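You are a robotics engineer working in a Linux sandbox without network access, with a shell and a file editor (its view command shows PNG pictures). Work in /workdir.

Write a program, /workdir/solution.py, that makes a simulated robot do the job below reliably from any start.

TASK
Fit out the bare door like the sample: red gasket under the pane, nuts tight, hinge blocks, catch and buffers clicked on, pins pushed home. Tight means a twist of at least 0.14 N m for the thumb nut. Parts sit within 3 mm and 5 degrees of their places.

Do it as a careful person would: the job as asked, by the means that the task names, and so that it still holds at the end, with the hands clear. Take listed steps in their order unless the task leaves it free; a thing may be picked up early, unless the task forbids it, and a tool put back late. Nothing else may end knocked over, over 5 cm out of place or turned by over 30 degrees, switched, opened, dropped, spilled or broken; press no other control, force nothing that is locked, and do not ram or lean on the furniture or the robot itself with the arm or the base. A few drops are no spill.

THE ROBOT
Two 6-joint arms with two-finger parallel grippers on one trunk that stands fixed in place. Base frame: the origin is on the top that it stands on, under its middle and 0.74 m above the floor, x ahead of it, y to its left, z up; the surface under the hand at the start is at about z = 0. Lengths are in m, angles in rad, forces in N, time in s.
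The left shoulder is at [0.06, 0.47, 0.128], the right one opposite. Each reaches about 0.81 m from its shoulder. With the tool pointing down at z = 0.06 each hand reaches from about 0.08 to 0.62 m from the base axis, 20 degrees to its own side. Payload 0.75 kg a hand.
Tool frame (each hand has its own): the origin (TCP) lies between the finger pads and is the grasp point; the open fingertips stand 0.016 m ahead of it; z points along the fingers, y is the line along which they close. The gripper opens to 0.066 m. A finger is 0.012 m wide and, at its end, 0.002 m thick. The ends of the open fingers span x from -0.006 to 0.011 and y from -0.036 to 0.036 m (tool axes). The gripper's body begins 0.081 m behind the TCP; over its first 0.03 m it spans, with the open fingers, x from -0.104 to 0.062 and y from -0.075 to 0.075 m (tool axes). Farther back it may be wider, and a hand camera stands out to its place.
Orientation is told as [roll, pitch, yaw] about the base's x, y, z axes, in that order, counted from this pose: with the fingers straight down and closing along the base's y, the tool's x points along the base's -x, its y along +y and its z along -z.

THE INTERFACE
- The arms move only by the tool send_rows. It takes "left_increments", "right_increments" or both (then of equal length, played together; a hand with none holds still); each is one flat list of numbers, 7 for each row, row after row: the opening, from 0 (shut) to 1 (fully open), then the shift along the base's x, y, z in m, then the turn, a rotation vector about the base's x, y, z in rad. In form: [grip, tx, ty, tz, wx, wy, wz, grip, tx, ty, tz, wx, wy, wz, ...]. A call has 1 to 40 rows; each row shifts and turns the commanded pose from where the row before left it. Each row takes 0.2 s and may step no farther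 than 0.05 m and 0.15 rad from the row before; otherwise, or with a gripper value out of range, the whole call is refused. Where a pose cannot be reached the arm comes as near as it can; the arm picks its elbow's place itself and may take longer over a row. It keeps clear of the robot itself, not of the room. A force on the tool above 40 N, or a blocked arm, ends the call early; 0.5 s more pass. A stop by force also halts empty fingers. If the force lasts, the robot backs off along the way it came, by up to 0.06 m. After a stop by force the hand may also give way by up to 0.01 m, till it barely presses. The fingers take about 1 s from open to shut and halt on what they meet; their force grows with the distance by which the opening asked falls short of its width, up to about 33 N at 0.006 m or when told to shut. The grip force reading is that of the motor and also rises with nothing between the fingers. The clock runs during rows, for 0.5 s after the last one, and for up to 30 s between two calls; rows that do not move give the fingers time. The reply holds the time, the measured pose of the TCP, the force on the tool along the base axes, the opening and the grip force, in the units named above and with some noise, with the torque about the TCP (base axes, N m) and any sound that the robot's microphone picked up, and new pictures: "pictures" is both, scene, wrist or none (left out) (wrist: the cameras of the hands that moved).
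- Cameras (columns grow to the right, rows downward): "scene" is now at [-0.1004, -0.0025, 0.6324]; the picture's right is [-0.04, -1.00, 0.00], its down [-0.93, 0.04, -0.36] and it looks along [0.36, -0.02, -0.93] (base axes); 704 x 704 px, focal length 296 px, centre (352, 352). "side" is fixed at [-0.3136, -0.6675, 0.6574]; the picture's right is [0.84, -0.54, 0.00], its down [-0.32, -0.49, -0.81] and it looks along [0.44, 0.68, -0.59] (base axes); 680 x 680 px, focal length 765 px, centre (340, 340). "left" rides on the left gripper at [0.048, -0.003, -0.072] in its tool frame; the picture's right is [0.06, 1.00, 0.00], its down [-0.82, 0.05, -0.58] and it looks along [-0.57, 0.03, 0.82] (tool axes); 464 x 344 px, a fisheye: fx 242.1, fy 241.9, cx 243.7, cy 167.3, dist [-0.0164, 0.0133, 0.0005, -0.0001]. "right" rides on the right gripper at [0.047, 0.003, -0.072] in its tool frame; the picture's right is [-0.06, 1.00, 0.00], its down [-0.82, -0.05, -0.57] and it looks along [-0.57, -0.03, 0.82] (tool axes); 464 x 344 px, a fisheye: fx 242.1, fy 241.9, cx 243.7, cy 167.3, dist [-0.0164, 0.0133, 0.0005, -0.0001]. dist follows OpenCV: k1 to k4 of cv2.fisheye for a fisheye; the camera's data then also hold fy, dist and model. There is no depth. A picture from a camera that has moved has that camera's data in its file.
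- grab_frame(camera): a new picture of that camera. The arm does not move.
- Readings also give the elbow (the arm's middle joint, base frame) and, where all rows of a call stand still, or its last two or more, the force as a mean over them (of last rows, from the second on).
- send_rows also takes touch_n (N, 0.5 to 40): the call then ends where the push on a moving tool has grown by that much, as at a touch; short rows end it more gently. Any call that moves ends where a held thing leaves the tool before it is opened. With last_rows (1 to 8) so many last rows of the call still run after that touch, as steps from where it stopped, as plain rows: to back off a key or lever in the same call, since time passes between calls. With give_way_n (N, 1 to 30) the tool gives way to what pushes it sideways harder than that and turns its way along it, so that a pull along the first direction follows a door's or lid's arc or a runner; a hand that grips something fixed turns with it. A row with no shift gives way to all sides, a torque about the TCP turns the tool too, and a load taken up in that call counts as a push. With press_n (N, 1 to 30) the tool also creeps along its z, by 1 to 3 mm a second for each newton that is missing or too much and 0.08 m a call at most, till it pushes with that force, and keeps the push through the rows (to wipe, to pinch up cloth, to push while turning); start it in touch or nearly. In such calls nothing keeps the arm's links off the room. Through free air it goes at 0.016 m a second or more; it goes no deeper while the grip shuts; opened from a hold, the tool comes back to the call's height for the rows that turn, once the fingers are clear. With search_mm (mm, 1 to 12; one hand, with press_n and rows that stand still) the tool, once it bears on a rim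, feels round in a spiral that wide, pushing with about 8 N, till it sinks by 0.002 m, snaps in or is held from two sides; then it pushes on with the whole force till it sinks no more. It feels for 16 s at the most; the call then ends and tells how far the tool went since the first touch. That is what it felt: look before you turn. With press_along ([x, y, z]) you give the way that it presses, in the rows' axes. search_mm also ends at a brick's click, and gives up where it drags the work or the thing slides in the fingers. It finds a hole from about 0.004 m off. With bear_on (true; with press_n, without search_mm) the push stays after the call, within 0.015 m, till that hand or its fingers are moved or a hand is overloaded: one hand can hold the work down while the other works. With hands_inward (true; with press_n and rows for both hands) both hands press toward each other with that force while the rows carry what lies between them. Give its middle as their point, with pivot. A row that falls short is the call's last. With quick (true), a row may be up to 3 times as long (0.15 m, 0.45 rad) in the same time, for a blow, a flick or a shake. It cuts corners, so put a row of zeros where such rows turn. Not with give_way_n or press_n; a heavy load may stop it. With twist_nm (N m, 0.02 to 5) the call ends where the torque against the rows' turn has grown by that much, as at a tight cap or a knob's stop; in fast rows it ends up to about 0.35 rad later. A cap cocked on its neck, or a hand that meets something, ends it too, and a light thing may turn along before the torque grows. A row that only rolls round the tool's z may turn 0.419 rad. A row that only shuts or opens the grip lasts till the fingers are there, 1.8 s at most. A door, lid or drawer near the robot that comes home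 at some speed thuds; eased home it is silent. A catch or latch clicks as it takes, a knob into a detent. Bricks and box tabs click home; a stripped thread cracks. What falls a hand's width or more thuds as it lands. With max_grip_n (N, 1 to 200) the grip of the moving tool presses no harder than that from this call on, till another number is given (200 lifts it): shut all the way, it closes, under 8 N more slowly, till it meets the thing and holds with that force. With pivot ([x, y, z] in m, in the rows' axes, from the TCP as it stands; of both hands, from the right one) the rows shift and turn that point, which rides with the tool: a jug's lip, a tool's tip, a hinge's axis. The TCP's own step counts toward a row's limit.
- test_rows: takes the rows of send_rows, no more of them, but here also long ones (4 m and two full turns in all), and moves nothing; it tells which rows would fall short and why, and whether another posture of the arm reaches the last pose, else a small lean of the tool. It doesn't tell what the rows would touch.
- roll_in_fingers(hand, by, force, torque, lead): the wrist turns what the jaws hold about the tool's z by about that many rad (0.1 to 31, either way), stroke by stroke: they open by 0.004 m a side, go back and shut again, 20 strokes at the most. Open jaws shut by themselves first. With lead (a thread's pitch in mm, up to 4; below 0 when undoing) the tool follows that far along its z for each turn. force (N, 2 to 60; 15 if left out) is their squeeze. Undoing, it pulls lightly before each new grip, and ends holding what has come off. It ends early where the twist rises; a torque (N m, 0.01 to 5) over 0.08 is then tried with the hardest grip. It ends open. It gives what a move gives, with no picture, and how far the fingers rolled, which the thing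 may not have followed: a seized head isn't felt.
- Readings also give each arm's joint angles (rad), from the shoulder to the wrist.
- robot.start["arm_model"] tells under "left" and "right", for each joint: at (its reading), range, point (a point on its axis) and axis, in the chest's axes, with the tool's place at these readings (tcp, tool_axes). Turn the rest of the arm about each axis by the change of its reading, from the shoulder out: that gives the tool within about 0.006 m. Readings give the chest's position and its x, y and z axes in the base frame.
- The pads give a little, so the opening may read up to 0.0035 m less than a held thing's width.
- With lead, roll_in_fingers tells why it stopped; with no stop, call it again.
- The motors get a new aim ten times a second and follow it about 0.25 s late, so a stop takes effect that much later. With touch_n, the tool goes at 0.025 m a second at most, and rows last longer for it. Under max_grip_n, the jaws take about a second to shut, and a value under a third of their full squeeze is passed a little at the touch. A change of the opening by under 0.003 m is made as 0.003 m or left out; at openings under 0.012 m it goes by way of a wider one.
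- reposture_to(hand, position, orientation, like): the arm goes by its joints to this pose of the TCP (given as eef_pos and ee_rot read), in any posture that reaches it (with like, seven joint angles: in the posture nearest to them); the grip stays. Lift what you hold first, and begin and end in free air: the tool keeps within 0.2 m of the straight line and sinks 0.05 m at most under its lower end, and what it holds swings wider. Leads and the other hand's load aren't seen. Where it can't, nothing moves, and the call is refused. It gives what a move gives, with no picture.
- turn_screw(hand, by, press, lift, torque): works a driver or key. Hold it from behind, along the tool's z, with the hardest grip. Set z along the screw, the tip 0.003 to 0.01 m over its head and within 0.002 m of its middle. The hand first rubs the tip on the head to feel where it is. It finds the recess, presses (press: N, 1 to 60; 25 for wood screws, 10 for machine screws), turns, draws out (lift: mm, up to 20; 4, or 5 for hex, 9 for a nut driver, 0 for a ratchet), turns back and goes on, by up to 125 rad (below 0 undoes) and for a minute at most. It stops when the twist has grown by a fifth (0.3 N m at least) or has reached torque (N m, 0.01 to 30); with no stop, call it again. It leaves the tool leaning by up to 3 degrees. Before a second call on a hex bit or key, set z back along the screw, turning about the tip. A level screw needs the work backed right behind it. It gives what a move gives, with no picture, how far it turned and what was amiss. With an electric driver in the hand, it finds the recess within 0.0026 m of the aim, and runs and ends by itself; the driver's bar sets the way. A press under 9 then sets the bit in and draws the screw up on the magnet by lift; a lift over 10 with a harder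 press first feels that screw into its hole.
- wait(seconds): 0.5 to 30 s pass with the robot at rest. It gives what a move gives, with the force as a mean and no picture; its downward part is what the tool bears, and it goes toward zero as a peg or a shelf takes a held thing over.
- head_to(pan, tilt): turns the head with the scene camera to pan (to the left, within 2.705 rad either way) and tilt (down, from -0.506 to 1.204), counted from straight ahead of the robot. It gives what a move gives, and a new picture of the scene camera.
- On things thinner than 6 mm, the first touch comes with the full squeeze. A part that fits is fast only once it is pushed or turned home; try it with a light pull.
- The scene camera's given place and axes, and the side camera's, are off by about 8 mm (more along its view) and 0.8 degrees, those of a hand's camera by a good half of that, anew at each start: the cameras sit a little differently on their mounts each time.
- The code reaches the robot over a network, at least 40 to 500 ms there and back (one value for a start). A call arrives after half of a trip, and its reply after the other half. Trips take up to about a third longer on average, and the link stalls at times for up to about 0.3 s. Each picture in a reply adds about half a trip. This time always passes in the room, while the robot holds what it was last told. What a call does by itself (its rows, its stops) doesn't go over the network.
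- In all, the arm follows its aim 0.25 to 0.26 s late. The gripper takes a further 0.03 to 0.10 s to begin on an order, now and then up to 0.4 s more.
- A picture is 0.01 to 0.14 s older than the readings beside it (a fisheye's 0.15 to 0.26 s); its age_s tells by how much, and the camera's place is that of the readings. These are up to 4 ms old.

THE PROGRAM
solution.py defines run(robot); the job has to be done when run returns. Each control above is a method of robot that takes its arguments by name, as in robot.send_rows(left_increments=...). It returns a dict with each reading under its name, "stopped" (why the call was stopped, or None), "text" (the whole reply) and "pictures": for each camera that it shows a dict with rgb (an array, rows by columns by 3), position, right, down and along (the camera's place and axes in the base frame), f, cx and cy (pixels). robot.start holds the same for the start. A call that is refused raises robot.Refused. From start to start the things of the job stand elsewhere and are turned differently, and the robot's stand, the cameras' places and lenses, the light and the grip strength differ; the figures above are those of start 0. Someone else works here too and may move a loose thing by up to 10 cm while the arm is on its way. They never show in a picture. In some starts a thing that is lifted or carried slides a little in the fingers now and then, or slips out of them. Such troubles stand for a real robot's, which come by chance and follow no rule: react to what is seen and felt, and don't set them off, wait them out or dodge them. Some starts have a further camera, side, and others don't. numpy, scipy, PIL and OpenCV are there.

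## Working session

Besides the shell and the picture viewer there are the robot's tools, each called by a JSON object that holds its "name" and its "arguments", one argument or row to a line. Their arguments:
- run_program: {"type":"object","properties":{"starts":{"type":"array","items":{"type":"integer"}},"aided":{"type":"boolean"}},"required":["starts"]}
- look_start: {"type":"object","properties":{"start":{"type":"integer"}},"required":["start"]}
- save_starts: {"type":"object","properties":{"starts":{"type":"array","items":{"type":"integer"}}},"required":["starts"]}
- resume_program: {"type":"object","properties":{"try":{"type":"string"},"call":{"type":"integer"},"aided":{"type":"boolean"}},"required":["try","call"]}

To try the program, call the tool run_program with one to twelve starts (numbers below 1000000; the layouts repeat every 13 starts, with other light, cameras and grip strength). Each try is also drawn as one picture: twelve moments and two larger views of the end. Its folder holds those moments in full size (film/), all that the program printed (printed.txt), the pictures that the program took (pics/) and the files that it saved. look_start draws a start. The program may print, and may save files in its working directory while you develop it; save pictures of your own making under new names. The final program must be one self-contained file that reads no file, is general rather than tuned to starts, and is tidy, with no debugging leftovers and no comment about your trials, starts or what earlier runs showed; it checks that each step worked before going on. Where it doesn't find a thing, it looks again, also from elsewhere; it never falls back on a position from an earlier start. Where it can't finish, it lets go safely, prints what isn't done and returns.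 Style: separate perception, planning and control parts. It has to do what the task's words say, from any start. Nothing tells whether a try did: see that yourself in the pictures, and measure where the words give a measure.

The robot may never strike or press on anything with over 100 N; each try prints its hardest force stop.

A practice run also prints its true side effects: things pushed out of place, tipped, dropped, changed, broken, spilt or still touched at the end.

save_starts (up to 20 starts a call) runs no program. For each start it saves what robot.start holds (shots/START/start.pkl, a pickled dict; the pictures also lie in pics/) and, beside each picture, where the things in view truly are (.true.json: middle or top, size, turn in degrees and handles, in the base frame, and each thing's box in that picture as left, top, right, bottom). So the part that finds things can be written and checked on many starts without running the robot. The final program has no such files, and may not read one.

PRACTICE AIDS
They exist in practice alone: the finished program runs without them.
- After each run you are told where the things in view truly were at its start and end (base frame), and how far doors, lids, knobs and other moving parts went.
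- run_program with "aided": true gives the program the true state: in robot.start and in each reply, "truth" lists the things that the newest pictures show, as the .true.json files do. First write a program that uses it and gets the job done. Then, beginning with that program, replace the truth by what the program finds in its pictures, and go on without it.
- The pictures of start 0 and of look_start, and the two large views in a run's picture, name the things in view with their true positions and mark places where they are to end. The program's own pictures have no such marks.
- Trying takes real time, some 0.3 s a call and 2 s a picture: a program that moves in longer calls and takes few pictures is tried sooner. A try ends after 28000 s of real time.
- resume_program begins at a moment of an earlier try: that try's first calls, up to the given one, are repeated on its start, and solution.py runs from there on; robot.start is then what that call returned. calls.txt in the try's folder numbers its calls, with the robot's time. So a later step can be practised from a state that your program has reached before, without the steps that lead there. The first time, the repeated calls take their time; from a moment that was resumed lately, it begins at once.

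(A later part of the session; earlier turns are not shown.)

```bash
cd /workdir && cat src/65_fitter.py
```

```text
# ======================================================================================================
# Control: handling the parts
# ======================================================================================================

class Lost(Trouble):
    """A part is not where it should be. If it has strayed, `part` tells about where to look for it."""

    def __init__(self, message, part=None):
        super().__init__(message)
        self.part = part


class Handler:
    """Picks parts up, watches them in the hand and sets them down."""

    # Offsets, along and across, at which a part is tried on its guides, one after the other.
    TRIALS = [(0, 0)] * 3 + [(radius * np.cos(angle), radius * np.sin(angle))
                             for radius, count in ((0.0011, 6), (0.002, 7))
                             for angle in 2 * np.pi * 0.43 * np.arange(count)]

    def __init__(self, rig, lookout):
        self.rig, self.lookout, self.calibration = rig, lookout, rig.calibration
        self.stand = lookout.bench.stand
        self.failed = []        # tool poses at which no part came into the hand
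        self.origin = None      # the held part as it lay on level ground

    def close_in(self, arm, part):
        """Bring the open hand over a part, following it if it is moved. Gives the part and the grasp."""
        kind = part.kind
        for _ in range(4):
            arm.opening, place = FULL_OPENING, part.pose[:3, 3]
            plan = plan_grasp(arm, self.stand, part, self.failed, height=0.11)
            view = arm.look(*plan[1]) if plan else None
            part = view and self.lookout.recognise(arm, view, part)
            if not part:
                view, part = self.lookout.look_for(arm, kind, place)
            if not part:
                raise Lost(f"the {kind.name} is not where it was seen")
            plan = plan_grasp(arm, self.stand, part, self.failed, view)
            if not plan:
                raise Trouble(f"the {kind.name} is out of the {arm.side} hand's reach")
            grasp, route = plan
            note('  grasp turn %.0f lean %.1f at %.0f %.0f crowd %.2f' % (np.degrees(grasp.turn), grasp.lean, grasp.along * 1e3, grasp.across * 1e3, crowding(view, self.calibration.door, part, grasp)), len(route))  #DEV
            arm.opening = grasp.opening
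            above = raised(part.pose @ grasp.tool, max(kind.size[2] - kind.tips + 0.012, 0.025))
            found = self.lookout.locate(arm, arm.look(*route, above), part)
            if found:
                return found, grasp
        raise Lost(f"the {kind.name} cannot be made out")

    def take(self, arm, part):
        self.rig.other(arm).park()
        self.rig.robot.tag = 'take ' + part.kind.name; note('TAKE', arm.side, part.kind.name, part.pose[:3, 3] * 1e3)  #DEV
        part, grasp = self.close_in(arm, part)
        kind, goal = part.kind, raised(part.pose @ grasp.tool, arm.overhang)
        self.failed.append(goal)
        arm.aim(goal, FINGERTIPS, (0.018 if part.astray else 0.005) * UP)
        if not (arm.descend(FINGERTIPS, goal) and self.pinch(arm, grasp)):
            raise Lost(f"the fingers do not get round the {kind.name}", part)
        note('  gripped w %.1f' % (arm.width * 1e3), 'miss', arm.miss(goal) * 1e3, 'F', arm.force)  #DEV
        planned = inverse(replace(grasp, skew=0).tool)
        arm.held = nudged(planned, gap(planned, inverse(arm.pose) @ part.pose) * [1, 0, 1, 0, 1, 0])
        if kind.round:
            arm.held = arm.held @ flat(0, 0, 0, grasp.turn)
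        if not self.origin or not (part.astray or (kind in SHEETS and not grasp.final)):
            self.origin = replace(part, pose=arm.pose @ arm.held)
        arm.grasp = grasp
        self.lookout.bench.forget(part)
        view = arm.look(raised(arm.pose, 0.015), hover(arm.pose), step=0.02)
        self.check_hold(arm, view, doubt=10 if part.astray else 4)
        self.failed.pop()

    @staticmethod
    def pinch(arm, grasp):
        """Shut the fingers; again and a little higher if they catch something under a flat part as well."""
        for _ in range(3):
            arm.grip(0)
            note('  pinch w %.1f' % (arm.width * 1e3))  #DEV
            if grasp.kind not in SHEETS or arm.width < grasp.width + 0.001:
                return True
            arm.grip(grasp.opening)
            arm.steer(FINGERTIPS, raised(arm.pose, 0.002))
        return False

    def check_hold(self, arm, view, doubt=1):
        """See that the part is still in the hand, and how it lies there."""
        def fit(slide, tilt, reaches):
            along_pads = np.abs(arm.held[:3, :3].T)
            spread = np.r_[along_pads @ [slide, 0.0002 * doubt, slide],
                           along_pads @ [tilt if kind is GASKET else 0.005, 0.005 if kind is NUT else tilt, 0.005 * doubt]]
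            return fit_pose(view, kind, lying, spread, reaches)

        kind, lying = arm.grasp.kind, arm.pose @ arm.held
        still, slid = fit(0.00025 * doubt, 0.005 * doubt, (4, 3, 2)), fit(0.004, 0.15, (14, 7, 4, 2))
        note('  held', *('| %s %s' % (' '.join(fs(f).split(' ', 4)[:4]), f.values * 1e3 if f else '') for f in (still, slid)), 'w %.1f' % (arm.width * 1e3))  #DEV
        if arm.width < min(0.6 * arm.grasp.width, arm.grasp.width - 0.004):
            arm.grasp = None
            raise Lost(f"the {kind.name} has left the hand", Part(kind, flat(*lying[:2, 3], 0, yaw_of(lying)), "mat"))
        margin = 0.08
        if on_door(self.calibration.door, lying[:3, 3], 0.03):  # shadows there mislead, and it is as pale as the catch
            margin = np.inf if kind is CATCH else 0.3
        if slid and slid.share > 0.8 and (not still or still.surprise > 25 or slid.share > still.share + margin):
            note('  SLID')  #DEV
            arm.held = arm.held @ nudged(np.eye(4), slid.values)
        elif still and still.share > 0.8:
            arm.held = arm.held @ nudged(np.eye(4), still.values)

    def goal(self, arm, pose):
        """The tool's pose that has the held part at a pose in the door's frame."""
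        return self.calibration.door @ pose @ inverse(arm.held)

    def short_of(self, arm, pose):
        """The held part's place in the frame of its seat."""
        return (inverse(self.calibration.door @ pose) @ arm.pose @ arm.held)[:3, 3]

    def present(self, arm, seat, short):
        """Bring the part to a shift short of its seat, looking at the door and at the part. Gives the seat's pose."""
        self.rig.robot.tag = 'place ' + seat.kind.name; note('PLACE', arm.side, seat)  #DEV
        for _ in range(3):
            plan = plan_seating(arm, self.stand, self.calibration.door, seat, arm.held)
            if not plan:
                raise Trouble(f"the {arm.side} hand cannot get there")
            pose = seat.pose(plan[0])
            near = pose @ frame(short)
            if self.glance(arm, *plan[1][:-1], hover(self.goal(arm, near))) and self.glance(arm, self.goal(arm, near)):
                return pose
            self.lookout.find_door(arm)
        raise Trouble("the door cannot be made out")

    def glance(self, arm, *goals):
        view = arm.look(*goals, step=0.03 if len(goals) > 1 else 0.015)
        seen = self.lookout.see_door(arm, view)
        self.check_hold(arm, view)
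        return seen

    def enter(self, arm, seat, pose):
        """Lower the part onto its guides, trying beside the spot until it goes in."""
        depth = min(0.45 * seat.entry, 0.0035)
        for number, trial in enumerate(self.TRIALS):
            if number % 5 == 1:
                self.calibration.doubt(self.calibration.DOOR, 0.001, 0.01)
                self.glance(arm, self.goal(arm, raised(pose, seat.entry + 0.01)))
            if number == 2 and seat.kind not in (GASKET, PANE):
                self.feel_guides(arm, seat, pose)
            foot, rim = arm.held[:3, 3], self.goal(arm, pose @ frame((*trial, seat.entry)))
            if number < 3 or number % 5 == 1:
                arm.aim(rim, foot, 0.003 * UP)
            else:
                arm.steer(foot, raised(rim, 0.003))
            entered = arm.sink(foot, raised(rim, -depth))
            note('  enter', np.array(trial) * 1e3, 'at', self.short_of(arm, pose) * 1e3, 'tilt', arm.miss(rim)[3:] * 1e3, 'F', arm.force)  #DEV
            if entered:
                return
        raise Trouble("it does not go in")

    def feel_guides(self, arm, seat, pose):
        """Set the part down on top of its guides, well beside the spot, to learn how low it truly hangs."""
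        foot = arm.held[:3, 3]
        top = self.goal(arm, frame((0, -0.0045 * np.sign(seat.place[1] + 1e-6), seat.entry)) @ pose)
        arm.move(raised(arm.pose, 0.012), step=0.006)
        arm.aim(top, foot, 0.008 * UP)
        if not arm.sink(foot, raised(top, -0.005)):
            error = self.short_of(arm, pose)[2] + 0.0005 - seat.entry
            note('  FELT error %.1f' % (error * 1e3))  #DEV
            arm.held = arm.held @ frame((0, 0, -error))
        arm.move(raised(arm.pose, 0.006), step=0.006)

    def lower(self, arm, pose):
        """Lower the part until it rests."""
        for _ in range(8):
            height = self.short_of(arm, pose)[2]
            arm.move(self.goal(arm, raised(pose, max(height - 0.007, -0.002))), step=0.003)
            note('  lower', self.short_of(arm, pose) * 1e3, 'F', arm.force)  #DEV
            now = self.short_of(arm, pose)[2]
            if now < 0 or (height - now < 0.001 and (height < 0.004 or arm.force[2] > 8)):
                return

    @staticmethod
    def release(arm, spare=0.008):
        opening, arm.grasp = arm.grasp.width + spare, None
        arm.grip(opening)

    def look_over(self, arm, seat):
        """Bring the empty hand to above a seat, and look down at the door."""
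        here, door = arm.pose, self.calibration.door
        route = [raised(here, 0.02)] * int(here[2, 3] < 0.07) + [arm.lifted(0.09)]
        if length(apply(door, seat.place)[:2] - here[:2, 3]) > 0.06:
            plan = plan_seating(arm, self.stand, door, seat, inverse(Grasp(seat.kind).tool))
            if not plan:
                raise Trouble(f"the {arm.side} hand cannot get there")
            arm.move(*plan[1])
            route = [arm.lifted(0.09)]
        return self.lookout.look_at_door(arm, *route, step=0.012)

    def pass_on(self, arm, taker):
        """Lay the part on the pane for the taker. Gives it as it lies there."""
        kind = arm.grasp.kind
        seat = passing_seat(kind, self.calibration.door, arm, taker)
        self.lower(arm, self.present(arm, seat, (0, 0, 0.026)))
        lying = arm.pose @ arm.held
        self.release(arm, 0.01)
        arm.move(raised(arm.pose, 0.02), hover(arm.pose), step=0.012)
        return Part(kind, flat(*lying[:2, 3], 0, yaw_of(lying)) @ kind.lying_on("green"), "green")

    def put_back(self, arm):
        """Lay the part down where it was taken from. Gives it as it lies there."""
        goal = self.origin.pose @ inverse(arm.held)
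        route = plan_route(arm, self.stand, goal, arm.opening)
        if route:
            arm.move(*route, raised(goal, 0.015))
            arm.aim(goal, FINGERTIPS, 0.005 * UP)
        else:
            goal = raised(arm.pose, -(arm.pose @ arm.held)[2, 3])
        arm.sink(FINGERTIPS, raised(goal, 0.001))
        self.release(arm)
        arm.move(raised(arm.pose, 0.02), hover(arm.pose), step=0.012)
        return self.origin


# ======================================================================================================
# Control: fitting the parts
#
# Each way of fitting has two steps: put, which leaves the held part on its seat, and finish, which makes
# it fast and checks it, and may be repeated.
# ======================================================================================================

class Laying(Handler):
    """The gasket, the pane and the glazing bars."""

    def put(self, arm, seat):
        pose = self.present(arm, seat, (0, 0, max(seat.entry + 0.007, STUD_Z + 0.006 - seat.place[2])))
        self.calibration.window_open = False
        self.enter(arm, seat, pose)
        self.lower(arm, pose)
        if self.short_of(arm, pose)[2] > 0.008:
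            raise Trouble("it does not go down")
        self.release(arm)

    def finish(self, arm, seat):
        view = self.look_over(arm, seat)
        for again in (False, True):
            if again:
                view = self.lookout.look_at_door(arm, self.lookout.over_door(arm, 0, 0.03, 0.1, -0.7))
            pose = self.calibration.door @ seat.pose()
            fit = fit_pose(view, seat.kind, pose, [0.002, 0.002, 0.002, 0.03, 0.03, 0.03], (8, 4, 2))
            note('  SEATED', fs(fit), fit.values * 1e3 if fit else '')  #DEV
            if (fit and fit.share > 0.55 and fit.gaps <= 1
                    and np.all(np.abs(fit.values) < [0.0027, 0.0027, 0.003, 0.08, 0.04, 0.05])):
                return
        pose = pose @ nudged(np.eye(4), fit.values if fit else np.zeros(6))
        raise Lost("it does not lie in its place", Part(seat.kind, pose, "steel", propped=True))


class Clicking(Handler):
    """The hinge blocks, the catch and the buffers."""

    def snaps(self, arm, forces):
        """Press down, harder each time, until a snap is heard."""
        for force in forces:
            if self.rig.heard("snap"):
                break
            arm.press(force)
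            note('  press', force, 'z %.1f' % (1e3 * arm.pose[2, 3]), 'F', arm.force)  #DEV
        arm.press(1)
        return self.rig.heard("snap")

    def put(self, arm, seat):
        pose = self.present(arm, seat, (0, 0, 0.018))
        self.rig.sounds.clear()
        self.enter(arm, seat, pose)
        self.snaps(arm, (15, 21))
        note('  relaxed', self.short_of(arm, pose) * 1e3, 'F', arm.force)  #DEV
        self.release(arm, 0.007)

    def finish(self, arm, seat):
        """If it has not snapped on yet, press it from above with shut fingers."""
        self.look_over(arm, seat)
        if not self.rig.heard("snap"):
            top = apply(self.calibration.door @ seat.pose(), (0, 0, seat.kind.size[2] + arm.overhang))
            goal = hand_pose(*top, yaw_of(arm.pose @ FINGERS_DOWN)) @ frame(-FINGERTIPS)
            arm.opening = 0
            arm.move(raised(goal, 0.015), step=0.012)
            snapped = arm.touch(raised(goal, 0.002)) and self.snaps(arm, (21, 27, 33))
            note('  pressed from above', snapped, arm.miss(goal) * 1e3)  #DEV
            arm.move(raised(arm.pose, 0.015), hover(arm.pose), step=0.015)
            if not snapped:
                raise Lost("it does not snap on", Part(seat.kind, self.calibration.door @ seat.pose(), "steel"))


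class Screwing(Handler):
    """The thumb nuts. Twists are counted beyond the drag of the wrist and of the thread."""

    TIGHT, AMPLE = 0.14, 0.2    # N m; weak fingers slip before the twist is ample, and then try several times
    TURNS = 6                   # about as many lie between the thread's start and the glazing bar
    OPENING = 0.034

    def __init__(self, rig, lookout):
        super().__init__(rig, lookout)
        self.stroke = None      # the least and the greatest roll of the wrist
        self.turned, self.drags, self.twists, self.stiff = 0.0, [0.07], [], False

    def put(self, arm, seat):
        self.present(arm, seat, (0, 0, 0.02))
        self.stroke = first, last = plan_stroke(arm, self.stand)
        note('  stroke %.2f %.2f' % (first, last))  #DEV
        if last - first < 1.5:
            raise Trouble("there is no room to turn it")
        arm.roll_to(min(first + 2.6, last), still=1)
        arm.find_axis(first)
        pose = seat.pose(yaw_of(inverse(self.calibration.door) @ arm.pose @ arm.held))
        self.glance(arm, self.goal(arm, raised(pose, 0.02)))
        self.enter(arm, seat, pose)
        if self.short_of(arm, pose)[2] > 0.0058 and arm.force[2] < 5:
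            arm.steer(arm.held[:3, 3], self.goal(arm, raised(pose, 0.004)))
        arm.ease_off()
        arm.grasp, self.turned, self.twists, self.stiff = None, 0.0, [], False

    @property
    def tight(self):
        best = max(self.twists, default=0)
        return best > self.AMPLE or len(self.twists) >= (3 if best > 1.2 * self.TIGHT else 5)

    def finish(self, arm, seat):
        """Run the nut down its stud, stroke by stroke, and tighten it."""
        def say(text): note('  ', text, (inverse(self.calibration.door @ seat.pose()) @ arm.pose @ frame((0, 0, TIP)))[:3, 3] * 1e3 - [0, 0, arm.overhang * 1e3], 'lean', arm.pose[:2, 2] * 1e3, 'roll %.2f' % arm.roll, 'F', arm.force, 'Tz %.3f' % arm.torque[2], 'w %.1f' % (arm.width * 1e3))  #DEV
        say('rests')  #DEV
        if not self.grips(arm) and self.height(arm, seat) is None:
            raise Lost("it is not on its stud", Part(NUT, self.calibration.door @ seat.pose(), "steel"))
        first, last = self.stroke
        for _ in range(int(2 * np.pi * (self.TURNS + 2) / (last - first)) + 7):
            if self.tight:
                break
            if not self.grips(arm):
                self.grip_anew(arm, seat, first)
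                say('regripped')  #DEV
            if not self.stiff:
                self.stiff = bool(arm.roll_to(last, 0.2, twist_nm=0.1)["stopped"])
                say('stopped' if self.stiff else 'turned')  #DEV
                self.drags += [arm.torque[2]] * (not self.stiff)
            if self.stiff and arm.roll < last - 0.5:
                self.tighten(arm)
            self.turned += arm.roll - first
            self.let_go(arm, seat)
        else:
            raise Trouble("it does not get tight")
        height = self.height(arm, seat)
        note('  SEATED turns %.2f' % (self.turned / 2 / np.pi), 'twists', np.array(self.twists) * 1e3)  #DEV
        if self.turned < 2 * np.pi * (self.TURNS - 0.7) and (height is None or height > 0.0025):
            self.twists = []
            raise Trouble("it jams before it is down")
        if max(self.twists) < self.TIGHT:
            print(f"The {seat} slips in the fingers at {max(self.twists):.2f} N m.")

    @staticmethod
    def grips(arm):
        return arm.opening == 0 and arm.width > 0.6 * NUT.size[0]

    def height(self, arm, seat):
        """Look from above how high the nut stands over the glazing bar. None if it is not on its stud."""
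        arm.opening = self.OPENING
        view = self.look_over(arm, seat)
        for again in (False, True):
            if again:
                view = self.lookout.look_at_door(arm, hover(arm.pose @ flat(0.015, 0), 0.11))
            pose = raised(self.calibration.door @ seat.pose(), 0.002)
            fit = fit_pose(view, NUT, pose, [3e-4, 3e-4, 0.004, 0.005, 0.005, 0], (8, 4, 2))
            note('  nut height', fs(fit), fit.values * 1e3 + [0, 0, 2, 0, 0, 0] if fit else '')  #DEV
            if fit and fit.share > 0.5:
                return 0.002 + fit.values[2]
        return None

    def tips_over_bar(self, arm, seat, height, point):
        """The upright pose that has a point of the tool on the stud's axis, at a height over the glazing bar."""
        place = apply(self.calibration.door, seat.place) + UP * (height + arm.overhang)
        return hand_pose(*place, yaw_of(arm.pose @ FINGERS_DOWN)) @ frame(-point)

    def let_go(self, arm, seat):
        """Open the fingers and lift them well off the glazing bar; first off the nut if they have slipped from it."""
        arm.ease_off()
        if not self.grips(arm):
            arm.move(raised(arm.pose, 0.02), step=0.008)
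        arm.grip(self.OPENING)
        rise = arm.miss(self.tips_over_bar(arm, seat, 0.011, TIP * UP))[2]
        if rise > 0.003:
            arm.steer(TIP * UP, raised(arm.pose, rise))

    def grip_anew(self, arm, seat, roll):
        """Roll back, and shut the fingers round the nut again, wherever the door has crept.

        To spin it, it is taken on the wrist's axis; to tighten it, deep in the middle of the pads."""
        self.calibration.doubt(self.calibration.DOOR, 0.001, 0.01)
        if not self.lookout.see_door(arm, arm.view(arm.roll_to(roll, still=2, pictures="wrist"))):
            self.look_over(arm, seat)
        point, height = (FINGERTIPS, 0.005) if self.stiff else (TIP * UP, 0.0065)
        goal = self.tips_over_bar(arm, seat, height, point)
        miss = arm.miss(goal, point)
        lean = miss[3:5] - arm.fine_turns(miss[:3], miss[5], point)[1]
        if length(lean) > 0.03 or length(miss[:2]) > 0.006 or miss[2] < -0.02:
            arm.move(raised(arm.pose, max(0.018 + miss[2], 0)), step=0.008)
            arm.aim(goal, point, 0.018 * UP)
            arm.steer(point, raised(goal, 0.016))
        for _ in range(4):
            miss = arm.miss(goal, point)
            note('    centre', miss * 1e3)  #DEV
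            if length(miss[:2]) < 0.0009 and abs(miss[2]) < 0.0025:
                break
            arm.steer(point, raised(goal, -miss[2] * (abs(miss[2]) < 0.0025)))
        arm.grip(0)
        if not self.grips(arm):
            raise Trouble("the fingers miss it")

    def tighten(self, arm):
        """Turn on in small steps, until the twist is ample or the fingers have slipped over one of the nut's edges."""
        felt, twist = [], 0.0
        while len(felt) < 17 and twist < self.AMPLE and arm.roll < 2.95 and self.grips(arm):
            arm.roll_to(arm.roll + 0.04, still=1)
            felt.append(arm.torque[2] - np.median(self.drags))
            twist = max(twist, np.sum(felt[-3:]) / 3)
        note('   felt', np.round(np.array(felt) * 1e2).astype(int), 'twist %.3f' % twist, 'drag %.3f' % np.median(self.drags), 'w %.1f' % (arm.width * 1e3))  #DEV
        if twist > 0.09:
            self.twists.append(twist)
        elif self.grips(arm) and not self.twists:
            self.stiff = False


class Pinning(Handler):
    """The hinge pins. The other hand holds the loose door down while a pin is pushed."""

    def __init__(self, rig, lookout):
        super().__init__(rig, lookout)
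        self.shortfall = 0.0    # how far the pin has still to go
        self.trials = cycle(self.TRIALS[2:])

    @staticmethod
    def bears(arm):
        return arm.pose[2, 3] < 0.07 and arm.force[2] > 10

    def hold_door(self, arm, seat):
        """Press the door down by its other hinge block, unless the hand does so already."""
        for force in (18, 15, 12):
            if self.bears(arm):
                break
            door = self.calibration.door
            plan = plan_hold(arm, self.stand, door, seat)
            if not plan:
                break
            arm.opening = 0
            self.lookout.see_door(arm, arm.look(*plan[1], raised(plan[0], 0.02)))
            goal = raised(self.calibration.door @ inverse(door) @ plan[0], arm.overhang)
            arm.move(raised(goal, 0.005), step=0.008)
            arm.press(force, rows=12, bear_on=True)
            note('  helper miss', arm.miss(goal) * 1e3, 'F', arm.force, 'joints', arm.joints)  #DEV
        if not self.bears(arm):
            raise Trouble("no hand can hold the door down")

    def free_door(self, arm):
        """Lift the hand off the door. If the door comes along, the fingers have snagged and are stood upright first."""
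        if self.bears(arm):
            arm.press(1)
            resting = arm.pose
            arm.move(raised(resting @ frame((0, 0, -0.02)), 0.01), step=0.012, still=2)
            note('  lifted F', arm.force)  #DEV
            if arm.force[2] < -6:
                arm.move(resting, step=0.012)
                self.rig.other(arm).park()
                upright = hand_pose(*apply(resting, FINGERTIPS), yaw_of(resting @ FINGERS_DOWN)) @ frame(-FINGERTIPS)
                arm.move(raised(upright, 0.006), raised(upright, 0.025), step=0.012)
        arm.park()

    def shove(self, arm, along, forces, distance):
        """Push along a line with one force after the other, until the hand has gone the distance or is barred."""
        start, back, steered = arm.pose, arm.STILL, arm.STILL
        for number, force in enumerate(forces):
            arm.press(force, along, 10, back)
            steered, miss = steered + back, arm.miss(start, FINGERTIPS)
            gone = -miss[:3] @ along
            back = np.r_[miss[:3] + gone * along, 0, 0, miss[5]]
            note('  shove', force, 'gone %.1f' % (1e3 * gone), miss[:3] * -1e3, 'F', arm.force, 'helper', self.rig.other(arm).force, 'turn', miss[3:] * -1e3)  #DEV
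            if gone > distance or (number and gone < 0.0015):
                break
        arm.press(1, along, aside=-steered)

    def put(self, arm, seat):
        """Find the hole with the pin's tip, and push the pin in as far as the fingers let it."""
        pose = self.present(arm, seat, (-seat.entry - 0.006, 0, 0))
        for trial in ((0, 0), next(self.trials), next(self.trials)):
            self.hold_door(self.rig.other(arm), seat)
            self.glance(arm, arm.pose)
            tip, along = apply(arm.held, (PIN_TIP, 0, PIN.size[2] / 2)), (self.calibration.door @ pose)[:3, 0]
            rim = self.goal(arm, pose @ frame((-seat.entry, *trial)))
            arm.aim(rim, tip, -0.004 * along)
            for depth in (-0.002, -0.001, 0.004):
                arm.steer(tip, frame(depth * along) @ rim)
                note('  pin at', depth * 1e3, -arm.miss(rim, tip) @ np.kron(np.eye(2), (self.calibration.door @ pose)[:3, :3]) * 1e3, 'F', arm.force)  #DEV
            self.shove(arm, along, (7, 9, 11, 13, 14, 15), 0.017 + arm.miss(rim, tip)[:3] @ along)
            self.calibration.doubt(self.calibration.DOOR, 0.003, 0.02)
            seen = self.glance(arm, arm.pose)
            self.shortfall = -self.short_of(arm, pose)[0]
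            note('  pin short', self.short_of(arm, pose) * 1e3, seen)  #DEV
            if self.shortfall < seat.entry - (0.009 if seen else 0.016):
                self.release(arm)
                return
            arm.move(self.goal(arm, pose @ flat(-seat.entry - 0.007, 0)), step=0.004)
        self.free_door(self.rig.other(arm))     # the pin may have turned in the fingers, so it is taken anew
        raise Lost("it does not go in", self.pass_on(arm, arm))

    def finish(self, arm, seat):
        """Push the pin home, harder each time, until it is seen to be there."""
        for forces in ((9, 13), (12, 15), (15, 18)):
            self.push(arm, seat, forces)
            self.shortfall = self.measure(arm, seat)
            if self.shortfall < 0.002:
                return
        raise Trouble("it does not go home")

    def push(self, arm, seat, forces):
        """Push the pin from behind its head with shut fingers. The hand stays low, under the other one."""
        def behind():
            pose = self.calibration.door @ seat.pose() @ flat(-0.036 - self.shortfall, 0, arm.overhang)
            return pose @ Grasp(PIN).tool

        helper, along = self.rig.other(arm), (self.calibration.door @ seat.pose())[:3, 0]
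        arm.move(raised(arm.pose, 0.018), step=0.009)
        arm.opening = 0
        arm.move(*[hover(behind())] * (not self.bears(helper)), raised(behind(), 0.018), step=0.02)
        self.hold_door(helper, seat)
        arm.aim(behind(), FINGERTIPS, 0.005 * UP)
        arm.steer(FINGERTIPS, behind())
        note('  behind', arm.miss(behind()) * 1e3, 'F', arm.force)  #DEV
        self.shove(arm, along, forces, self.shortfall + 0.01)
        back = frame(-0.005 * along) @ arm.pose
        arm.move(back, raised(back, 0.02), step=0.008)
        self.free_door(helper)

    def measure(self, arm, seat):
        """How far the pin has still to go."""
        self.look_over(arm, seat)
        arm.opening = FULL_OPENING
        for again in (False, True):
            if again:
                self.lookout.find_door(arm)
            plan = plan_pin_view(arm, self.stand, self.calibration.door, seat)
            if not plan:
                raise Trouble("it cannot be looked at")
            view = self.lookout.look_at_door(arm, *plan[1], plan[0])
            shortfall = pin_shortfall(view, self.calibration.door @ seat.pose())
            note('  SEATED shortfall %.1f' % (shortfall * 1e3 if shortfall is not None else np.nan))  #DEV
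            if shortfall is not None:
                return shortfall
        raise Lost("it is not in its block", Part(PIN, self.calibration.door @ seat.pose(), "steel"))
```

```bash
cd /workdir && cat /tmp/p4.py; echo ------; cat /tmp/p1.py; echo -----; cat /tmp/p3.py
```

```text
import sys,re; sys.path.insert(0,'/workdir/tools')
from lg import *
import core
D=pickle.load(open('/tmp/pins.pkl','rb'))
rows=[]
for d in D:
    v=View(d['pic']); v.pose=d['mount_door']; v.clear=finger_cover(v,d['mount'],d['width'])
    f=fit_pose(v,PIN,d['held'],[0.004,0.0005,0.004,0.005,0.003,0.02],(8,4,3,2))
    p=f.values if f else np.full(6,np.nan)
    rows.append(np.r_[d['off']*1e3,p[:3]*1e3])
    print(d['run'],d['src'],d['side'][0],'OK ' if d['ok'] else 'BAD','w',d['w'],'oh',d['overhang'],'tilt',d['tilt'],'true',d['off']*1e3,'fit',p*1e3,f and '%.2f'%f.share,'held z %.1f'%(apply(d['held'],(0.015,0,0.006))[2]*1e3))
------
import sys,re; sys.path.insert(0,'/workdir/tools')
from lg import *
for d in sorted(glob.glob('/workdir/runs/0%s_start*'%sys.argv[1])):
    run=d.split('/')[-1]; L=load(run); st=start_of(L)
    lines=open(d+'/notes.txt').read().split('\n')
    for i,l in enumerate(lines):
        if 'TAKE' in l and 'pin' in l: src='pane' if ' 12.0]' in l else 'rack'
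        if 'grasp turn' in l: g=l.split('grasp')[1][:22]
        if 'gripped' in l: gw=l.split('gripped')[1][:42]; hl=lines[i+1].split('held')[-1]
        if 'PLACE' in l: seat=l.split('PLACE')[1]
        if 'pin at -2.0' not in l: continue
        n=int(re.match(r'\[(\d+)',l).group(1))
        short=next(x for x in lines[i:] if 'pin short' in x); ok=float(short.split('[')[2].split()[0])>-30
        side='right' if 'right' in seat else 'left'
        k=max(j for j in range(n) if side in L[j]['r']['pictures'])
        C=calib_at(L,k,st); held=L[k+1]['pre']['held'][side][1]
        T=C.tool(side,joints_of(C.chains[side],L[k]['r'],side))
        S=C.door@SEATS[16 if '(80' in seat else 15].pose()
        est=inverse(S)@T@held; tip=apply(est,(PIN_TIP,0,0.006))-[0,0,0.006]
        tr=L[k]['r']['truth']; E=apply(T@held,(0.019,0,0.006))
        pin=min((x for x in tr if x['name']=='hinge pin'),key=lambda x:length(np.array(x['centre'])-E))
        door=[x for x in tr if 'bare' in x['name']][0]; D=flat(*door['centre'][:2],0,np.radians(door['yaw']))@SEATS[16 if '(80' in seat else 15].pose()
        c=apply(inverse(D),pin['centre'])-[0,0,0.006]; ec=apply(est,(0.019,0,0.006))-[0,0,0.006]
        dy=wrap(np.radians(pin['yaw']-90)-yaw_of(D),np.pi)
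        print(run[1:3],run[9:],k,side[0],src,'OK ' if ok else 'BAD','true-est mid',(c-ec)*1e3,'yaw true %.0f est %.1f'%(np.degrees(dy),np.degrees(yaw_of(est))),'tilt true',pin.get('tilt'),'est %.1f'%np.degrees(-est[2,0]),'|',gw,'|',re.sub(r'sur \d+ share','',hl)[:110])
-----
import sys,re; sys.path.insert(0,'/workdir/tools')
from lg import *
out=[]
for d in sorted(glob.glob('/workdir/runs/01[678]_start*')+glob.glob('/workdir/runs/021_start*')):
    run=d.split('/')[-1]; L=load(run); st=start_of(L)
    lines=open(d+'/notes.txt').read().split('\n'); fresh=False
    num=lambda l:int(re.match(r'\[(\d+)',l).group(1))
    for i,l in enumerate(lines):
        if 'TAKE' in l and 'pin' in l: src='pane' if ' 12.0]' in l else 'rack'
        if 'locate hinge pin' in l: nl=num(l)
        if 'gripped' in l: ng=num(l); nh=num(lines[i+1]); fresh=True; w=float(l.split('w')[1].split()[0])
        if 'PLACE' in l: seat=l.split('PLACE')[1]
        if 'pin at -2.0' not in l or not fresh: continue
        fresh=False; n=num(l)
        short=next((x for x in lines[i:] if 'pin short' in x),None)
        if not short: continue
        ok=float(short.split('[')[2].split()[0])>-30
        side='right' if 'right' in seat else 'left'
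        k=max(j for j in range(n) if side in L[j]['r']['pictures'])
        C=calib_at(L,k,st); held=L[k+1]['pre']['held'][side][1]
        T=C.tool(side,joints_of(C.chains[side],L[k]['r'],side))
        seatp=SEATS[16 if '(80' in seat else 15].pose()
        est=inverse(C.door@seatp)@T@held
        tr=L[k]['r']['truth']; E=apply(T@held,(0.019,0,0.006))
        pin=min((x for x in tr if x['name']=='hinge pin'),key=lambda x:length(np.array(x['centre'])-E))
        door=[x for x in tr if 'bare' in x['name']][0]; D=flat(*door['centre'][:2],0,np.radians(door['yaw']))@seatp
        off=apply(inverse(D),pin['centre'])-apply(est,(0.019,0,0.006))
        C2=calib_at(L,nh,st); j=joints_of(C2.chains[side],L[nh]['r'],side)
        C3=calib_at(L,nl-1,st); 
        out.append(dict(run=run,src=src,side=side,ok=ok,off=off,held=held,held0=L[nh]['pre']['held'][side][1],pic=pic(L[nh],side),mount=C2.mount(side),mount_door=C.mount(side),width=L[nh]['r'][side+'_grip_width'],
            doorpic=pic(L[k],side),tilt=pin.get('tilt'),w=w,size=pin.get('size'),
            overhang=float(re.search(r'OVERHANG %s (\S+)'%side,open(d+'/notes.txt').read()).group(1))))
pickle.dump(out,open('/tmp/pins.pkl','wb')); print(len(out), out[0]['size'])
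```

```bash
cd /workdir && cat src/35_parts.py src/70_job.py
```

```text
# ======================================================================================================
# Perception: the loose parts and the bench
# ======================================================================================================

def footprints(view, kind, centre, half, cell, height):
    """Outlines on the bench, in m, of the spots above which a thing of this paint and height may stand."""
    grid = bench_grid(centre, half, cell)
    image = view.paint(kind.paint) * view.clear
    levels = {PIN: (0.5,), NUT: (0.9,)}.get(kind, (0.1, 0.5, 0.9))
    cover = 1.0
    for level in levels:
        pixels = view.project(grid + UP * (height + level * kind.size[2]))
        cover = np.minimum(cover, view.sample(image, pixels) * view.shows(pixels, 0))
    mask = (cover > 0.4).astype(np.uint8)
    bridge = max(1, int((0.006 if kind in (GASKET, PANE) else 0.002) / cell / 2)) * 2 + 1
    mask = cv2.morphologyEx(mask, cv2.MORPH_CLOSE, np.ones((bridge, bridge), np.uint8))
    contours, nesting = cv2.findContours(mask, cv2.RETR_CCOMP, cv2.CHAIN_APPROX_NONE)
    return [grid[contour[:, 0, 1], contour[:, 0, 0], :2] for number, contour in enumerate(contours)
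            if len(contour) > 8 and nesting[0, number, 3] < 0]


def rectangle(outline):
    """The pose of the least rectangle round an outline, and its length and width."""
    middle, sides, angle = cv2.minAreaRect((1e3 * outline).astype(np.float32))
    yaw = np.radians(angle) + np.pi / 2 * (sides[1] > sides[0])
    return flat(*np.array(middle) / 1e3, 0, yaw), np.sort(sides)[::-1] / 1e3


def drawn_out(view, pose, sides):
    """A glazing bar's rectangle; drawn out to its whole length if it ends where the view is blocked."""
    for sign in (1, -1):
        beyond = view.project(apply(pose, [(sign * (sides[0] / 2 + 0.008), 0, BAR.size[2] / 2)]))
        if 0.025 < sides[0] < 0.098 and not np.any(view.shows(beyond) * view.sample(view.clear, beyond)):
            return pose @ flat(sign * (BAR.size[0] - sides[0]) / 2, 0), np.array([BAR.size[0], sides[1]])
    return pose, sides


def head_first(middle, outline):
    """The frame of a pin, from the pose of its middle and its outline."""
    local = apply(inverse(middle), np.c_[outline, np.zeros(len(outline))])
    ends = [np.ptp(local[sign * local[:, 0] > 0.008, 1]) for sign in (-1, 1)]
    return middle @ flat(0, 0, 0, 0 if ends[0] > ends[1] else np.pi) @ flat((PIN_HEAD - PIN.size[0]) / 2, 0)


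def ground_round(view, kind, pose, grounds):
    """The paint that surrounds a part in the picture, or None if it is none of the grounds."""
    hull = view.outline(kind, pose)
    ring = np.vstack([np.linspace(a, b, 2 + int(length(b - a)))[1:] for a, b in zip(hull, np.roll(hull, -1, 0))])
    ring = ring + 5 * unit(ring - hull.mean(0))
    clear = view.sample(view.clear, ring) * view.shows(ring, 0)
    shares = [np.sum(view.sample(view.paint(ground), ring) * clear) / (clear.sum() + 1) for ground in grounds]
    return grounds[np.argmax(shares)] if max(shares) > 0.35 and sum(shares) > 0.55 else None


def spot_parts(view, kind, centre, half, grounds=("mat",)):
    """The parts of a kind that a picture shows within a rectangle, roughly placed, the best match first."""
    grounds = [ground for ground in grounds + ("wood",) * bool(kind.rest) if ground != kind.paint]
    blur = length(view.pose[:3, 3] - np.r_[centre, 0]) / view.focal[0]
    cell, found = float(np.clip(blur / 2, 0.0005, 0.001)), []
    size, glare = np.array(kind.size[:2]), 1.6 * blur * (kind.paint in ("white", "chrome"))
    for ground in grounds:
        lie = kind.lying_on(ground)
        for outline in footprints(view, kind, centre, np.array(half) + kind.size[0] / 2, cell, lie[2, 3]):
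            pose, sides = drawn_out(view, *rectangle(outline)) if kind is BAR else rectangle(outline)
            misfit = length((sides + cell - glare - size) / (0.0012 + blur + 0.04 * size))
            if misfit < 2.2:
                pose = (head_first(pose, outline) if kind is PIN else pose) @ lie
                if ground_round(view, kind, pose, grounds) == ground:
                    found.append((misfit, Part(kind, pose, ground)))
    return [part for _, part in sorted(found, key=lambda entry: entry[0])]


def spot_leaning(view, kind, centre, half, door):
    """Patches within a rectangle that may be flat parts of a kind, lying on other things."""
    height = 0.012
    patches = map(rectangle, footprints(view, kind, centre, np.array(half) + kind.size[0] / 2, 0.001, height))
    return [Part(kind, raised(pose, height), "steel" if on_door(door, pose[:3, 3]) else "mat", propped=True)
            for pose, sides in patches if np.all(np.abs(sides / kind.size[:2] - 1) < (0.3, 0.5))]


def fit_pose(view, kind, pose, spread, reaches=(5, 3, 2)):
    """How a part truly lies, as a twist along its own axes from the pose where it is thought to be."""
    def camera_of(twist):
        return inverse(pose @ nudged(np.eye(4), twist)) @ view.pose

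    edges = part_edges(kind, camera_of(np.zeros(6))[:3, 3])
    spread = np.r_[spread[:5], 1e-4 if kind.round else spread[5]]
    beyond = "colour" if kind is CATCH else None    # its dark magnet strips are no edges
    return fit_edges(view, edges, camera_of, np.zeros(6), np.diag(spread ** 2), kind.paint, beyond, reaches,
                     0.12 * len(edges[0]))


def with_true_tilt(view, part):
    """A flat part at the height and tilt that a picture shows. None if a propped one is not to be seen."""
    level, free = (fit_pose(view, part.kind, part.pose, [0.006, 0.006, rise, tilt, tilt, 0.1], (14, 7, 4, 2))
                   for rise, tilt in ((0.001, 0.008), (0.012, 0.15)))
    note('  tilt', fs(level), '|', fs(free), free.values * 1e3 if free else '')  #DEV
    if free and free.share > 0.8 and (part.propped or not level or level.surprise > 25
                                      or free.share > level.share + (0 if part.astray else 0.1)):
        pose = part.pose @ nudged(np.eye(4), free.values)
        if -0.005 < pose[2, 3] < 0.04 and pose[2, 2] > 0.75:
            return replace(part, pose=pose, propped=True)
    return None if part.propped else part


def pin_shortfall(view, home):
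    """How far a pin stands short of its home pose, by where the streaks on its chrome end.

    None if the pin or its block is not there."""
    axis, radius, step = home @ frame((0, 0, PIN.size[2] / 2)), PIN.size[2] / 2, 0.0005
    block = view.project(apply(axis, np.linspace((0.009, 0, 0), (0.02, 0, 0), 12)))
    if view.sample(view.paint(BLOCK.paint), block).mean() < 0.7:
        return None
    facing = unit(apply(inverse(axis), view.pose[:3, 3]) * [0, 1, 1])
    across = np.arange(-10, 11)[:, None] * step
    arc = across * np.cross(facing, (1, 0, 0)) + np.sqrt(radius ** 2 - across ** 2) * facing
    backs = np.arange(-0.006, 0.046, step)
    grey = view.sample(view.rgb.mean(-1), view.project(apply(axis, arc - backs[:, None, None] * [1, 0, 0])))
    streaks = np.abs(np.diff(grey, 2, axis=1)).sum(1)
    ends = np.arange(16, len(backs) - 8)
    before, after = (np.array([streaks[first:first + 8].mean() for first in firsts]) for firsts in (ends - 8, ends))
    best = np.argmax((before - after) / (after + 0.3 * streaks.max()))
    return backs[ends[best]] - PIN_HEAD / 2 if before[best] > max(100, 2.5 * after[best]) else None


def on_door(door, points, margin=0.0):
    return np.all(np.abs(apply(inverse(door), points)[..., :2]) < DOOR_HALF + margin, axis=-1)


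class Bench:
    """What the head's camera shows: the loose parts and the stand of the sample."""

    CENTRE, HALF = (0.19, 0.0), (0.29, 0.48)

    def __init__(self, picture, door, feet):
        view = View(picture)
        self.camera, self.feet = self.true_camera(view, door), feet
        self.parts = []
        self.update(picture, door)
        view.pose = self.camera
        self.stand = self.find_stand(view, door)

    @staticmethod
    def true_camera(view, door):
        """The camera's pose, corrected by the door's rim."""
        seen = search_door(view, door[:2, 3], (0.04, 0.04), yaw_of(door) + np.radians(np.arange(-4, 5)))[0]
        rough = frame((door - seen)[:3, 3]) @ view.pose
        fit = fit_edges(view, door_edges(window=False), lambda twist: inverse(door) @ nudged(rough, twist), np.zeros(6),
                        np.diag([0.008, 0.008, 0.02, 0.015, 0.015, 0.03]) ** 2, "steel", "mat", (5, 3, 2), 100)
        return nudged(rough, fit.values) if fit else rough

    def patches(self, view, paint, height):
        """The points on the bench, patch by patch, above which a paint shows at some height."""
        grid = bench_grid(self.CENTRE, self.HALF, 0.002)
        mask = (view.sample(view.paint(paint), view.project(grid + UP * height)) > 0.5).astype(np.uint8)
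        count, labels = cv2.connectedComponents(cv2.morphologyEx(mask, cv2.MORPH_OPEN, np.ones((3, 3), np.uint8)))
        return [grid[labels == label] for label in range(1, count)]

    def find_stand(self, view, door):
        """The front edge (x) and the two sides (y) of the white stand behind the door."""
        points = np.vstack([patch for patch in self.patches(view, "white", RIM_Z) if len(patch) > 1500])
        behind = (points[:, 0] > door[0, 3] + 0.05) & (np.abs(points[:, 1] - door[1, 3]) < 0.3)
        points = points[behind & ~on_door(door, points, 0.008)]
        if len(points) < 500:
            return door[0, 3] + 0.13, door[1, 3] - 0.2, door[1, 3] + 0.2
        front = np.percentile(points[:, 0], 1)
        return front, *np.percentile(points[points[:, 0] < front + 0.04, 1], (1, 99))

    def update(self, picture, door):
        """List the parts beside the door. Pins are too thin to be made out from here, but their cradle is not."""
        view = View(picture)
        view.pose = self.camera
        for foot in self.feet:
            view = view.without(FOOT, foot)
        parts = [part for kind in KINDS if kind is not PIN for part in spot_parts(view, kind, self.CENTRE, self.HALF)]
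        for patch in self.patches(view, "wood", 0.004):
            if all(0.065 < side < 0.125 for side in rectangle(patch[:, :2])[1]):
                parts += [Part(PIN, frame(patch.mean(0)) @ PIN.lying_on("wood"), "wood") for _ in range(2)]
        self.parts = [part for part in parts if not on_door(door, part.pose[:3, 3])]

    def forget(self, part):
        """Strike the listed part that is likeliest to be this one."""
        near = [other for other in self.parts
                if other.kind is part.kind and length((other.pose - part.pose)[:2, 3]) < 0.12]
        if near and part.ground in ("mat", "wood"):
            self.parts.remove(min(near, key=lambda other: length((other.pose - part.pose)[:2, 3])))


# ======================================================================================================
# The job
# ======================================================================================================

class Job:
    """Goes through the seats in their order, and tries again where a step fails."""

    TRIES = 14
    SKILLS = {GASKET: Laying, PANE: Laying, BAR: Laying, NUT: Screwing,
              BLOCK: Clicking, CATCH: Clicking, BUFFER: Clicking, PIN: Pinning}

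    def __init__(self, rig):
        self.rig, self.calibration = rig, rig.calibration
        self.lookout = Lookout(rig)
        self.handler = None
        self.wanted = None  # the loose part that is to be taken next, about where it lies
        self.misses = []    # the poses at which parts were looked for in vain

    def nearest_arm(self, place):
        return min(self.rig.arms, key=lambda arm: length(place[:2] - arm.chain.shoulder[:2]))

    def holder(self):
        return next((arm for arm in self.rig.arms if arm.grasp), None)

    def effort(self, arm, part):
        return min(awkwardness(arm, self.handler.stand, part.pose @ grasp.tool) for grasp in grasps_of(part.kind))

    def taker(self, part, seat):
        """The arm that is to take a part: the nearer one, unless only the other one gets at it."""
        arm = self.nearest_arm(part.pose[:3, 3])
        if part.kind in (GASKET, PANE) and self.handler.origin:     # it may have to go back there
            arm = self.nearest_arm(self.handler.origin.pose[:3, 3])
        elif part.ground == "green":
            arm = self.fitter(seat)
        other = self.rig.other(arm)
        return other if np.isinf(self.effort(arm, part)) and np.isfinite(self.effort(other, part)) else arm

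    def fitter(self, seat):
        """The arm that suits a seat best: the nearer one or, for a pin, the one toward which it is pushed."""
        return self.nearest_arm(apply(self.calibration.door @ seat.pose(), (0.4 * (seat.kind is PIN), 0, 0)))

    def choose(self, seat):
        """The loose part for a seat that is easiest to get at."""
        def missed(part):
            return sum(length((part.pose - pose)[:2, 3]) < 0.03 for pose in self.misses)

        for again in (False, True):
            if again:
                self.lookout.survey()
            parts = [part for part in self.lookout.bench.parts if part.kind is seat.kind and missed(part) < 2]
            if parts:
                return min(parts, key=lambda part: self.effort(self.taker(part, seat), part) + 5 * missed(part))
        return self.lookout.search(seat.kind)

    def fetch(self, seat):
        """Get a part into a hand that can bring it to the seat. Gives that arm."""
        arm = self.holder()
        if not arm:
            self.wanted = self.wanted or self.choose(seat)
            arm = self.taker(self.wanted, seat)
        for _ in range(4):
            if not arm.grasp:
                self.handler.take(arm, self.wanted)
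            self.wanted, fitter = None, self.fitter(seat)
            if (arm.grasp.final and (arm is fitter or seat.kind is not PIN)
                    and plan_seating(arm, self.handler.stand, self.calibration.door, seat, arm.held)):
                return arm
            if seat.kind in (GASKET, PANE):
                self.wanted = self.handler.put_back(arm)
                arm = self.taker(self.wanted, seat)
            else:
                self.wanted, arm = self.handler.pass_on(arm, fitter), fitter
        raise Trouble("no hand can bring it there")

    def regroup(self):
        """After a failed step: free and lift the hands, and see what they still hold."""
        for arm in sorted(self.rig.arms, key=lambda arm: -arm.pose[2, 2]):   # a leaning hand may be in the other's way
            here = arm.pose
            if not arm.grasp and arm.opening == 0 and arm.width > 0.003:
                arm.grip(arm.width + 0.01)
            if not arm.grasp and here[2, 3] < CARRY_Z:
                arm.move(raised(here, 0.02), arm.lifted(0.11), step=0.015)
        arm = self.holder()
        if arm:
            self.wanted = None
            self.handler.check_hold(arm, arm.look(raised(arm.pose, 0.01), arm.lifted(0.1), step=0.015))

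    def fit(self, seat):
        self.handler, arm = self.SKILLS[seat.kind](self.rig, self.lookout), None
        self.wanted, self.misses = None, []
        for attempt in range(self.TRIES):
            try:
                if attempt:
                    self.regroup()
                if not arm:
                    if self.holder() and attempt % 3 == 2:
                        self.wanted = self.handler.put_back(self.holder())
                    holder = self.fetch(seat)
                    self.handler.put(holder, seat)
                    arm = holder
                self.handler.finish(arm, seat)
                self.rig.done.append(seat)
                return
            except Trouble as trouble:
                note('TROUBLE', trouble)  #DEV
                print(f"The {seat}: {trouble}.")
                if isinstance(trouble, Lost):
                    self.misses += [self.wanted.pose] if self.wanted and not trouble.part else []
                    arm, self.wanted = None, trouble.part
                    if not trouble.part:
                        self.lookout.bench.parts = []
        raise Trouble(f"the {seat} could not be fitted")

    def work(self):
        try:
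            for seat in SEATS:
                if seat not in self.rig.done:  #DEV
                    self.fit(seat)  #DEV
                continue  #DEV
                self.fit(seat)
        finally:
            if self.holder():
                self.handler.put_back(self.holder())


def run(robot):
    rig = Rig(robot)
    robot.rig = rig  #DEV
    for step in (lambda: Job(rig).work(), *(arm.park for arm in rig.arms)):
        try:
            step()
        except Trouble as trouble:
            print(f"Stopped: {trouble}.")
    missing = [str(seat) for seat in SEATS if seat not in rig.done]
    print("Not done: " + "; ".join(missing) if missing else "The door is fitted out.")
```

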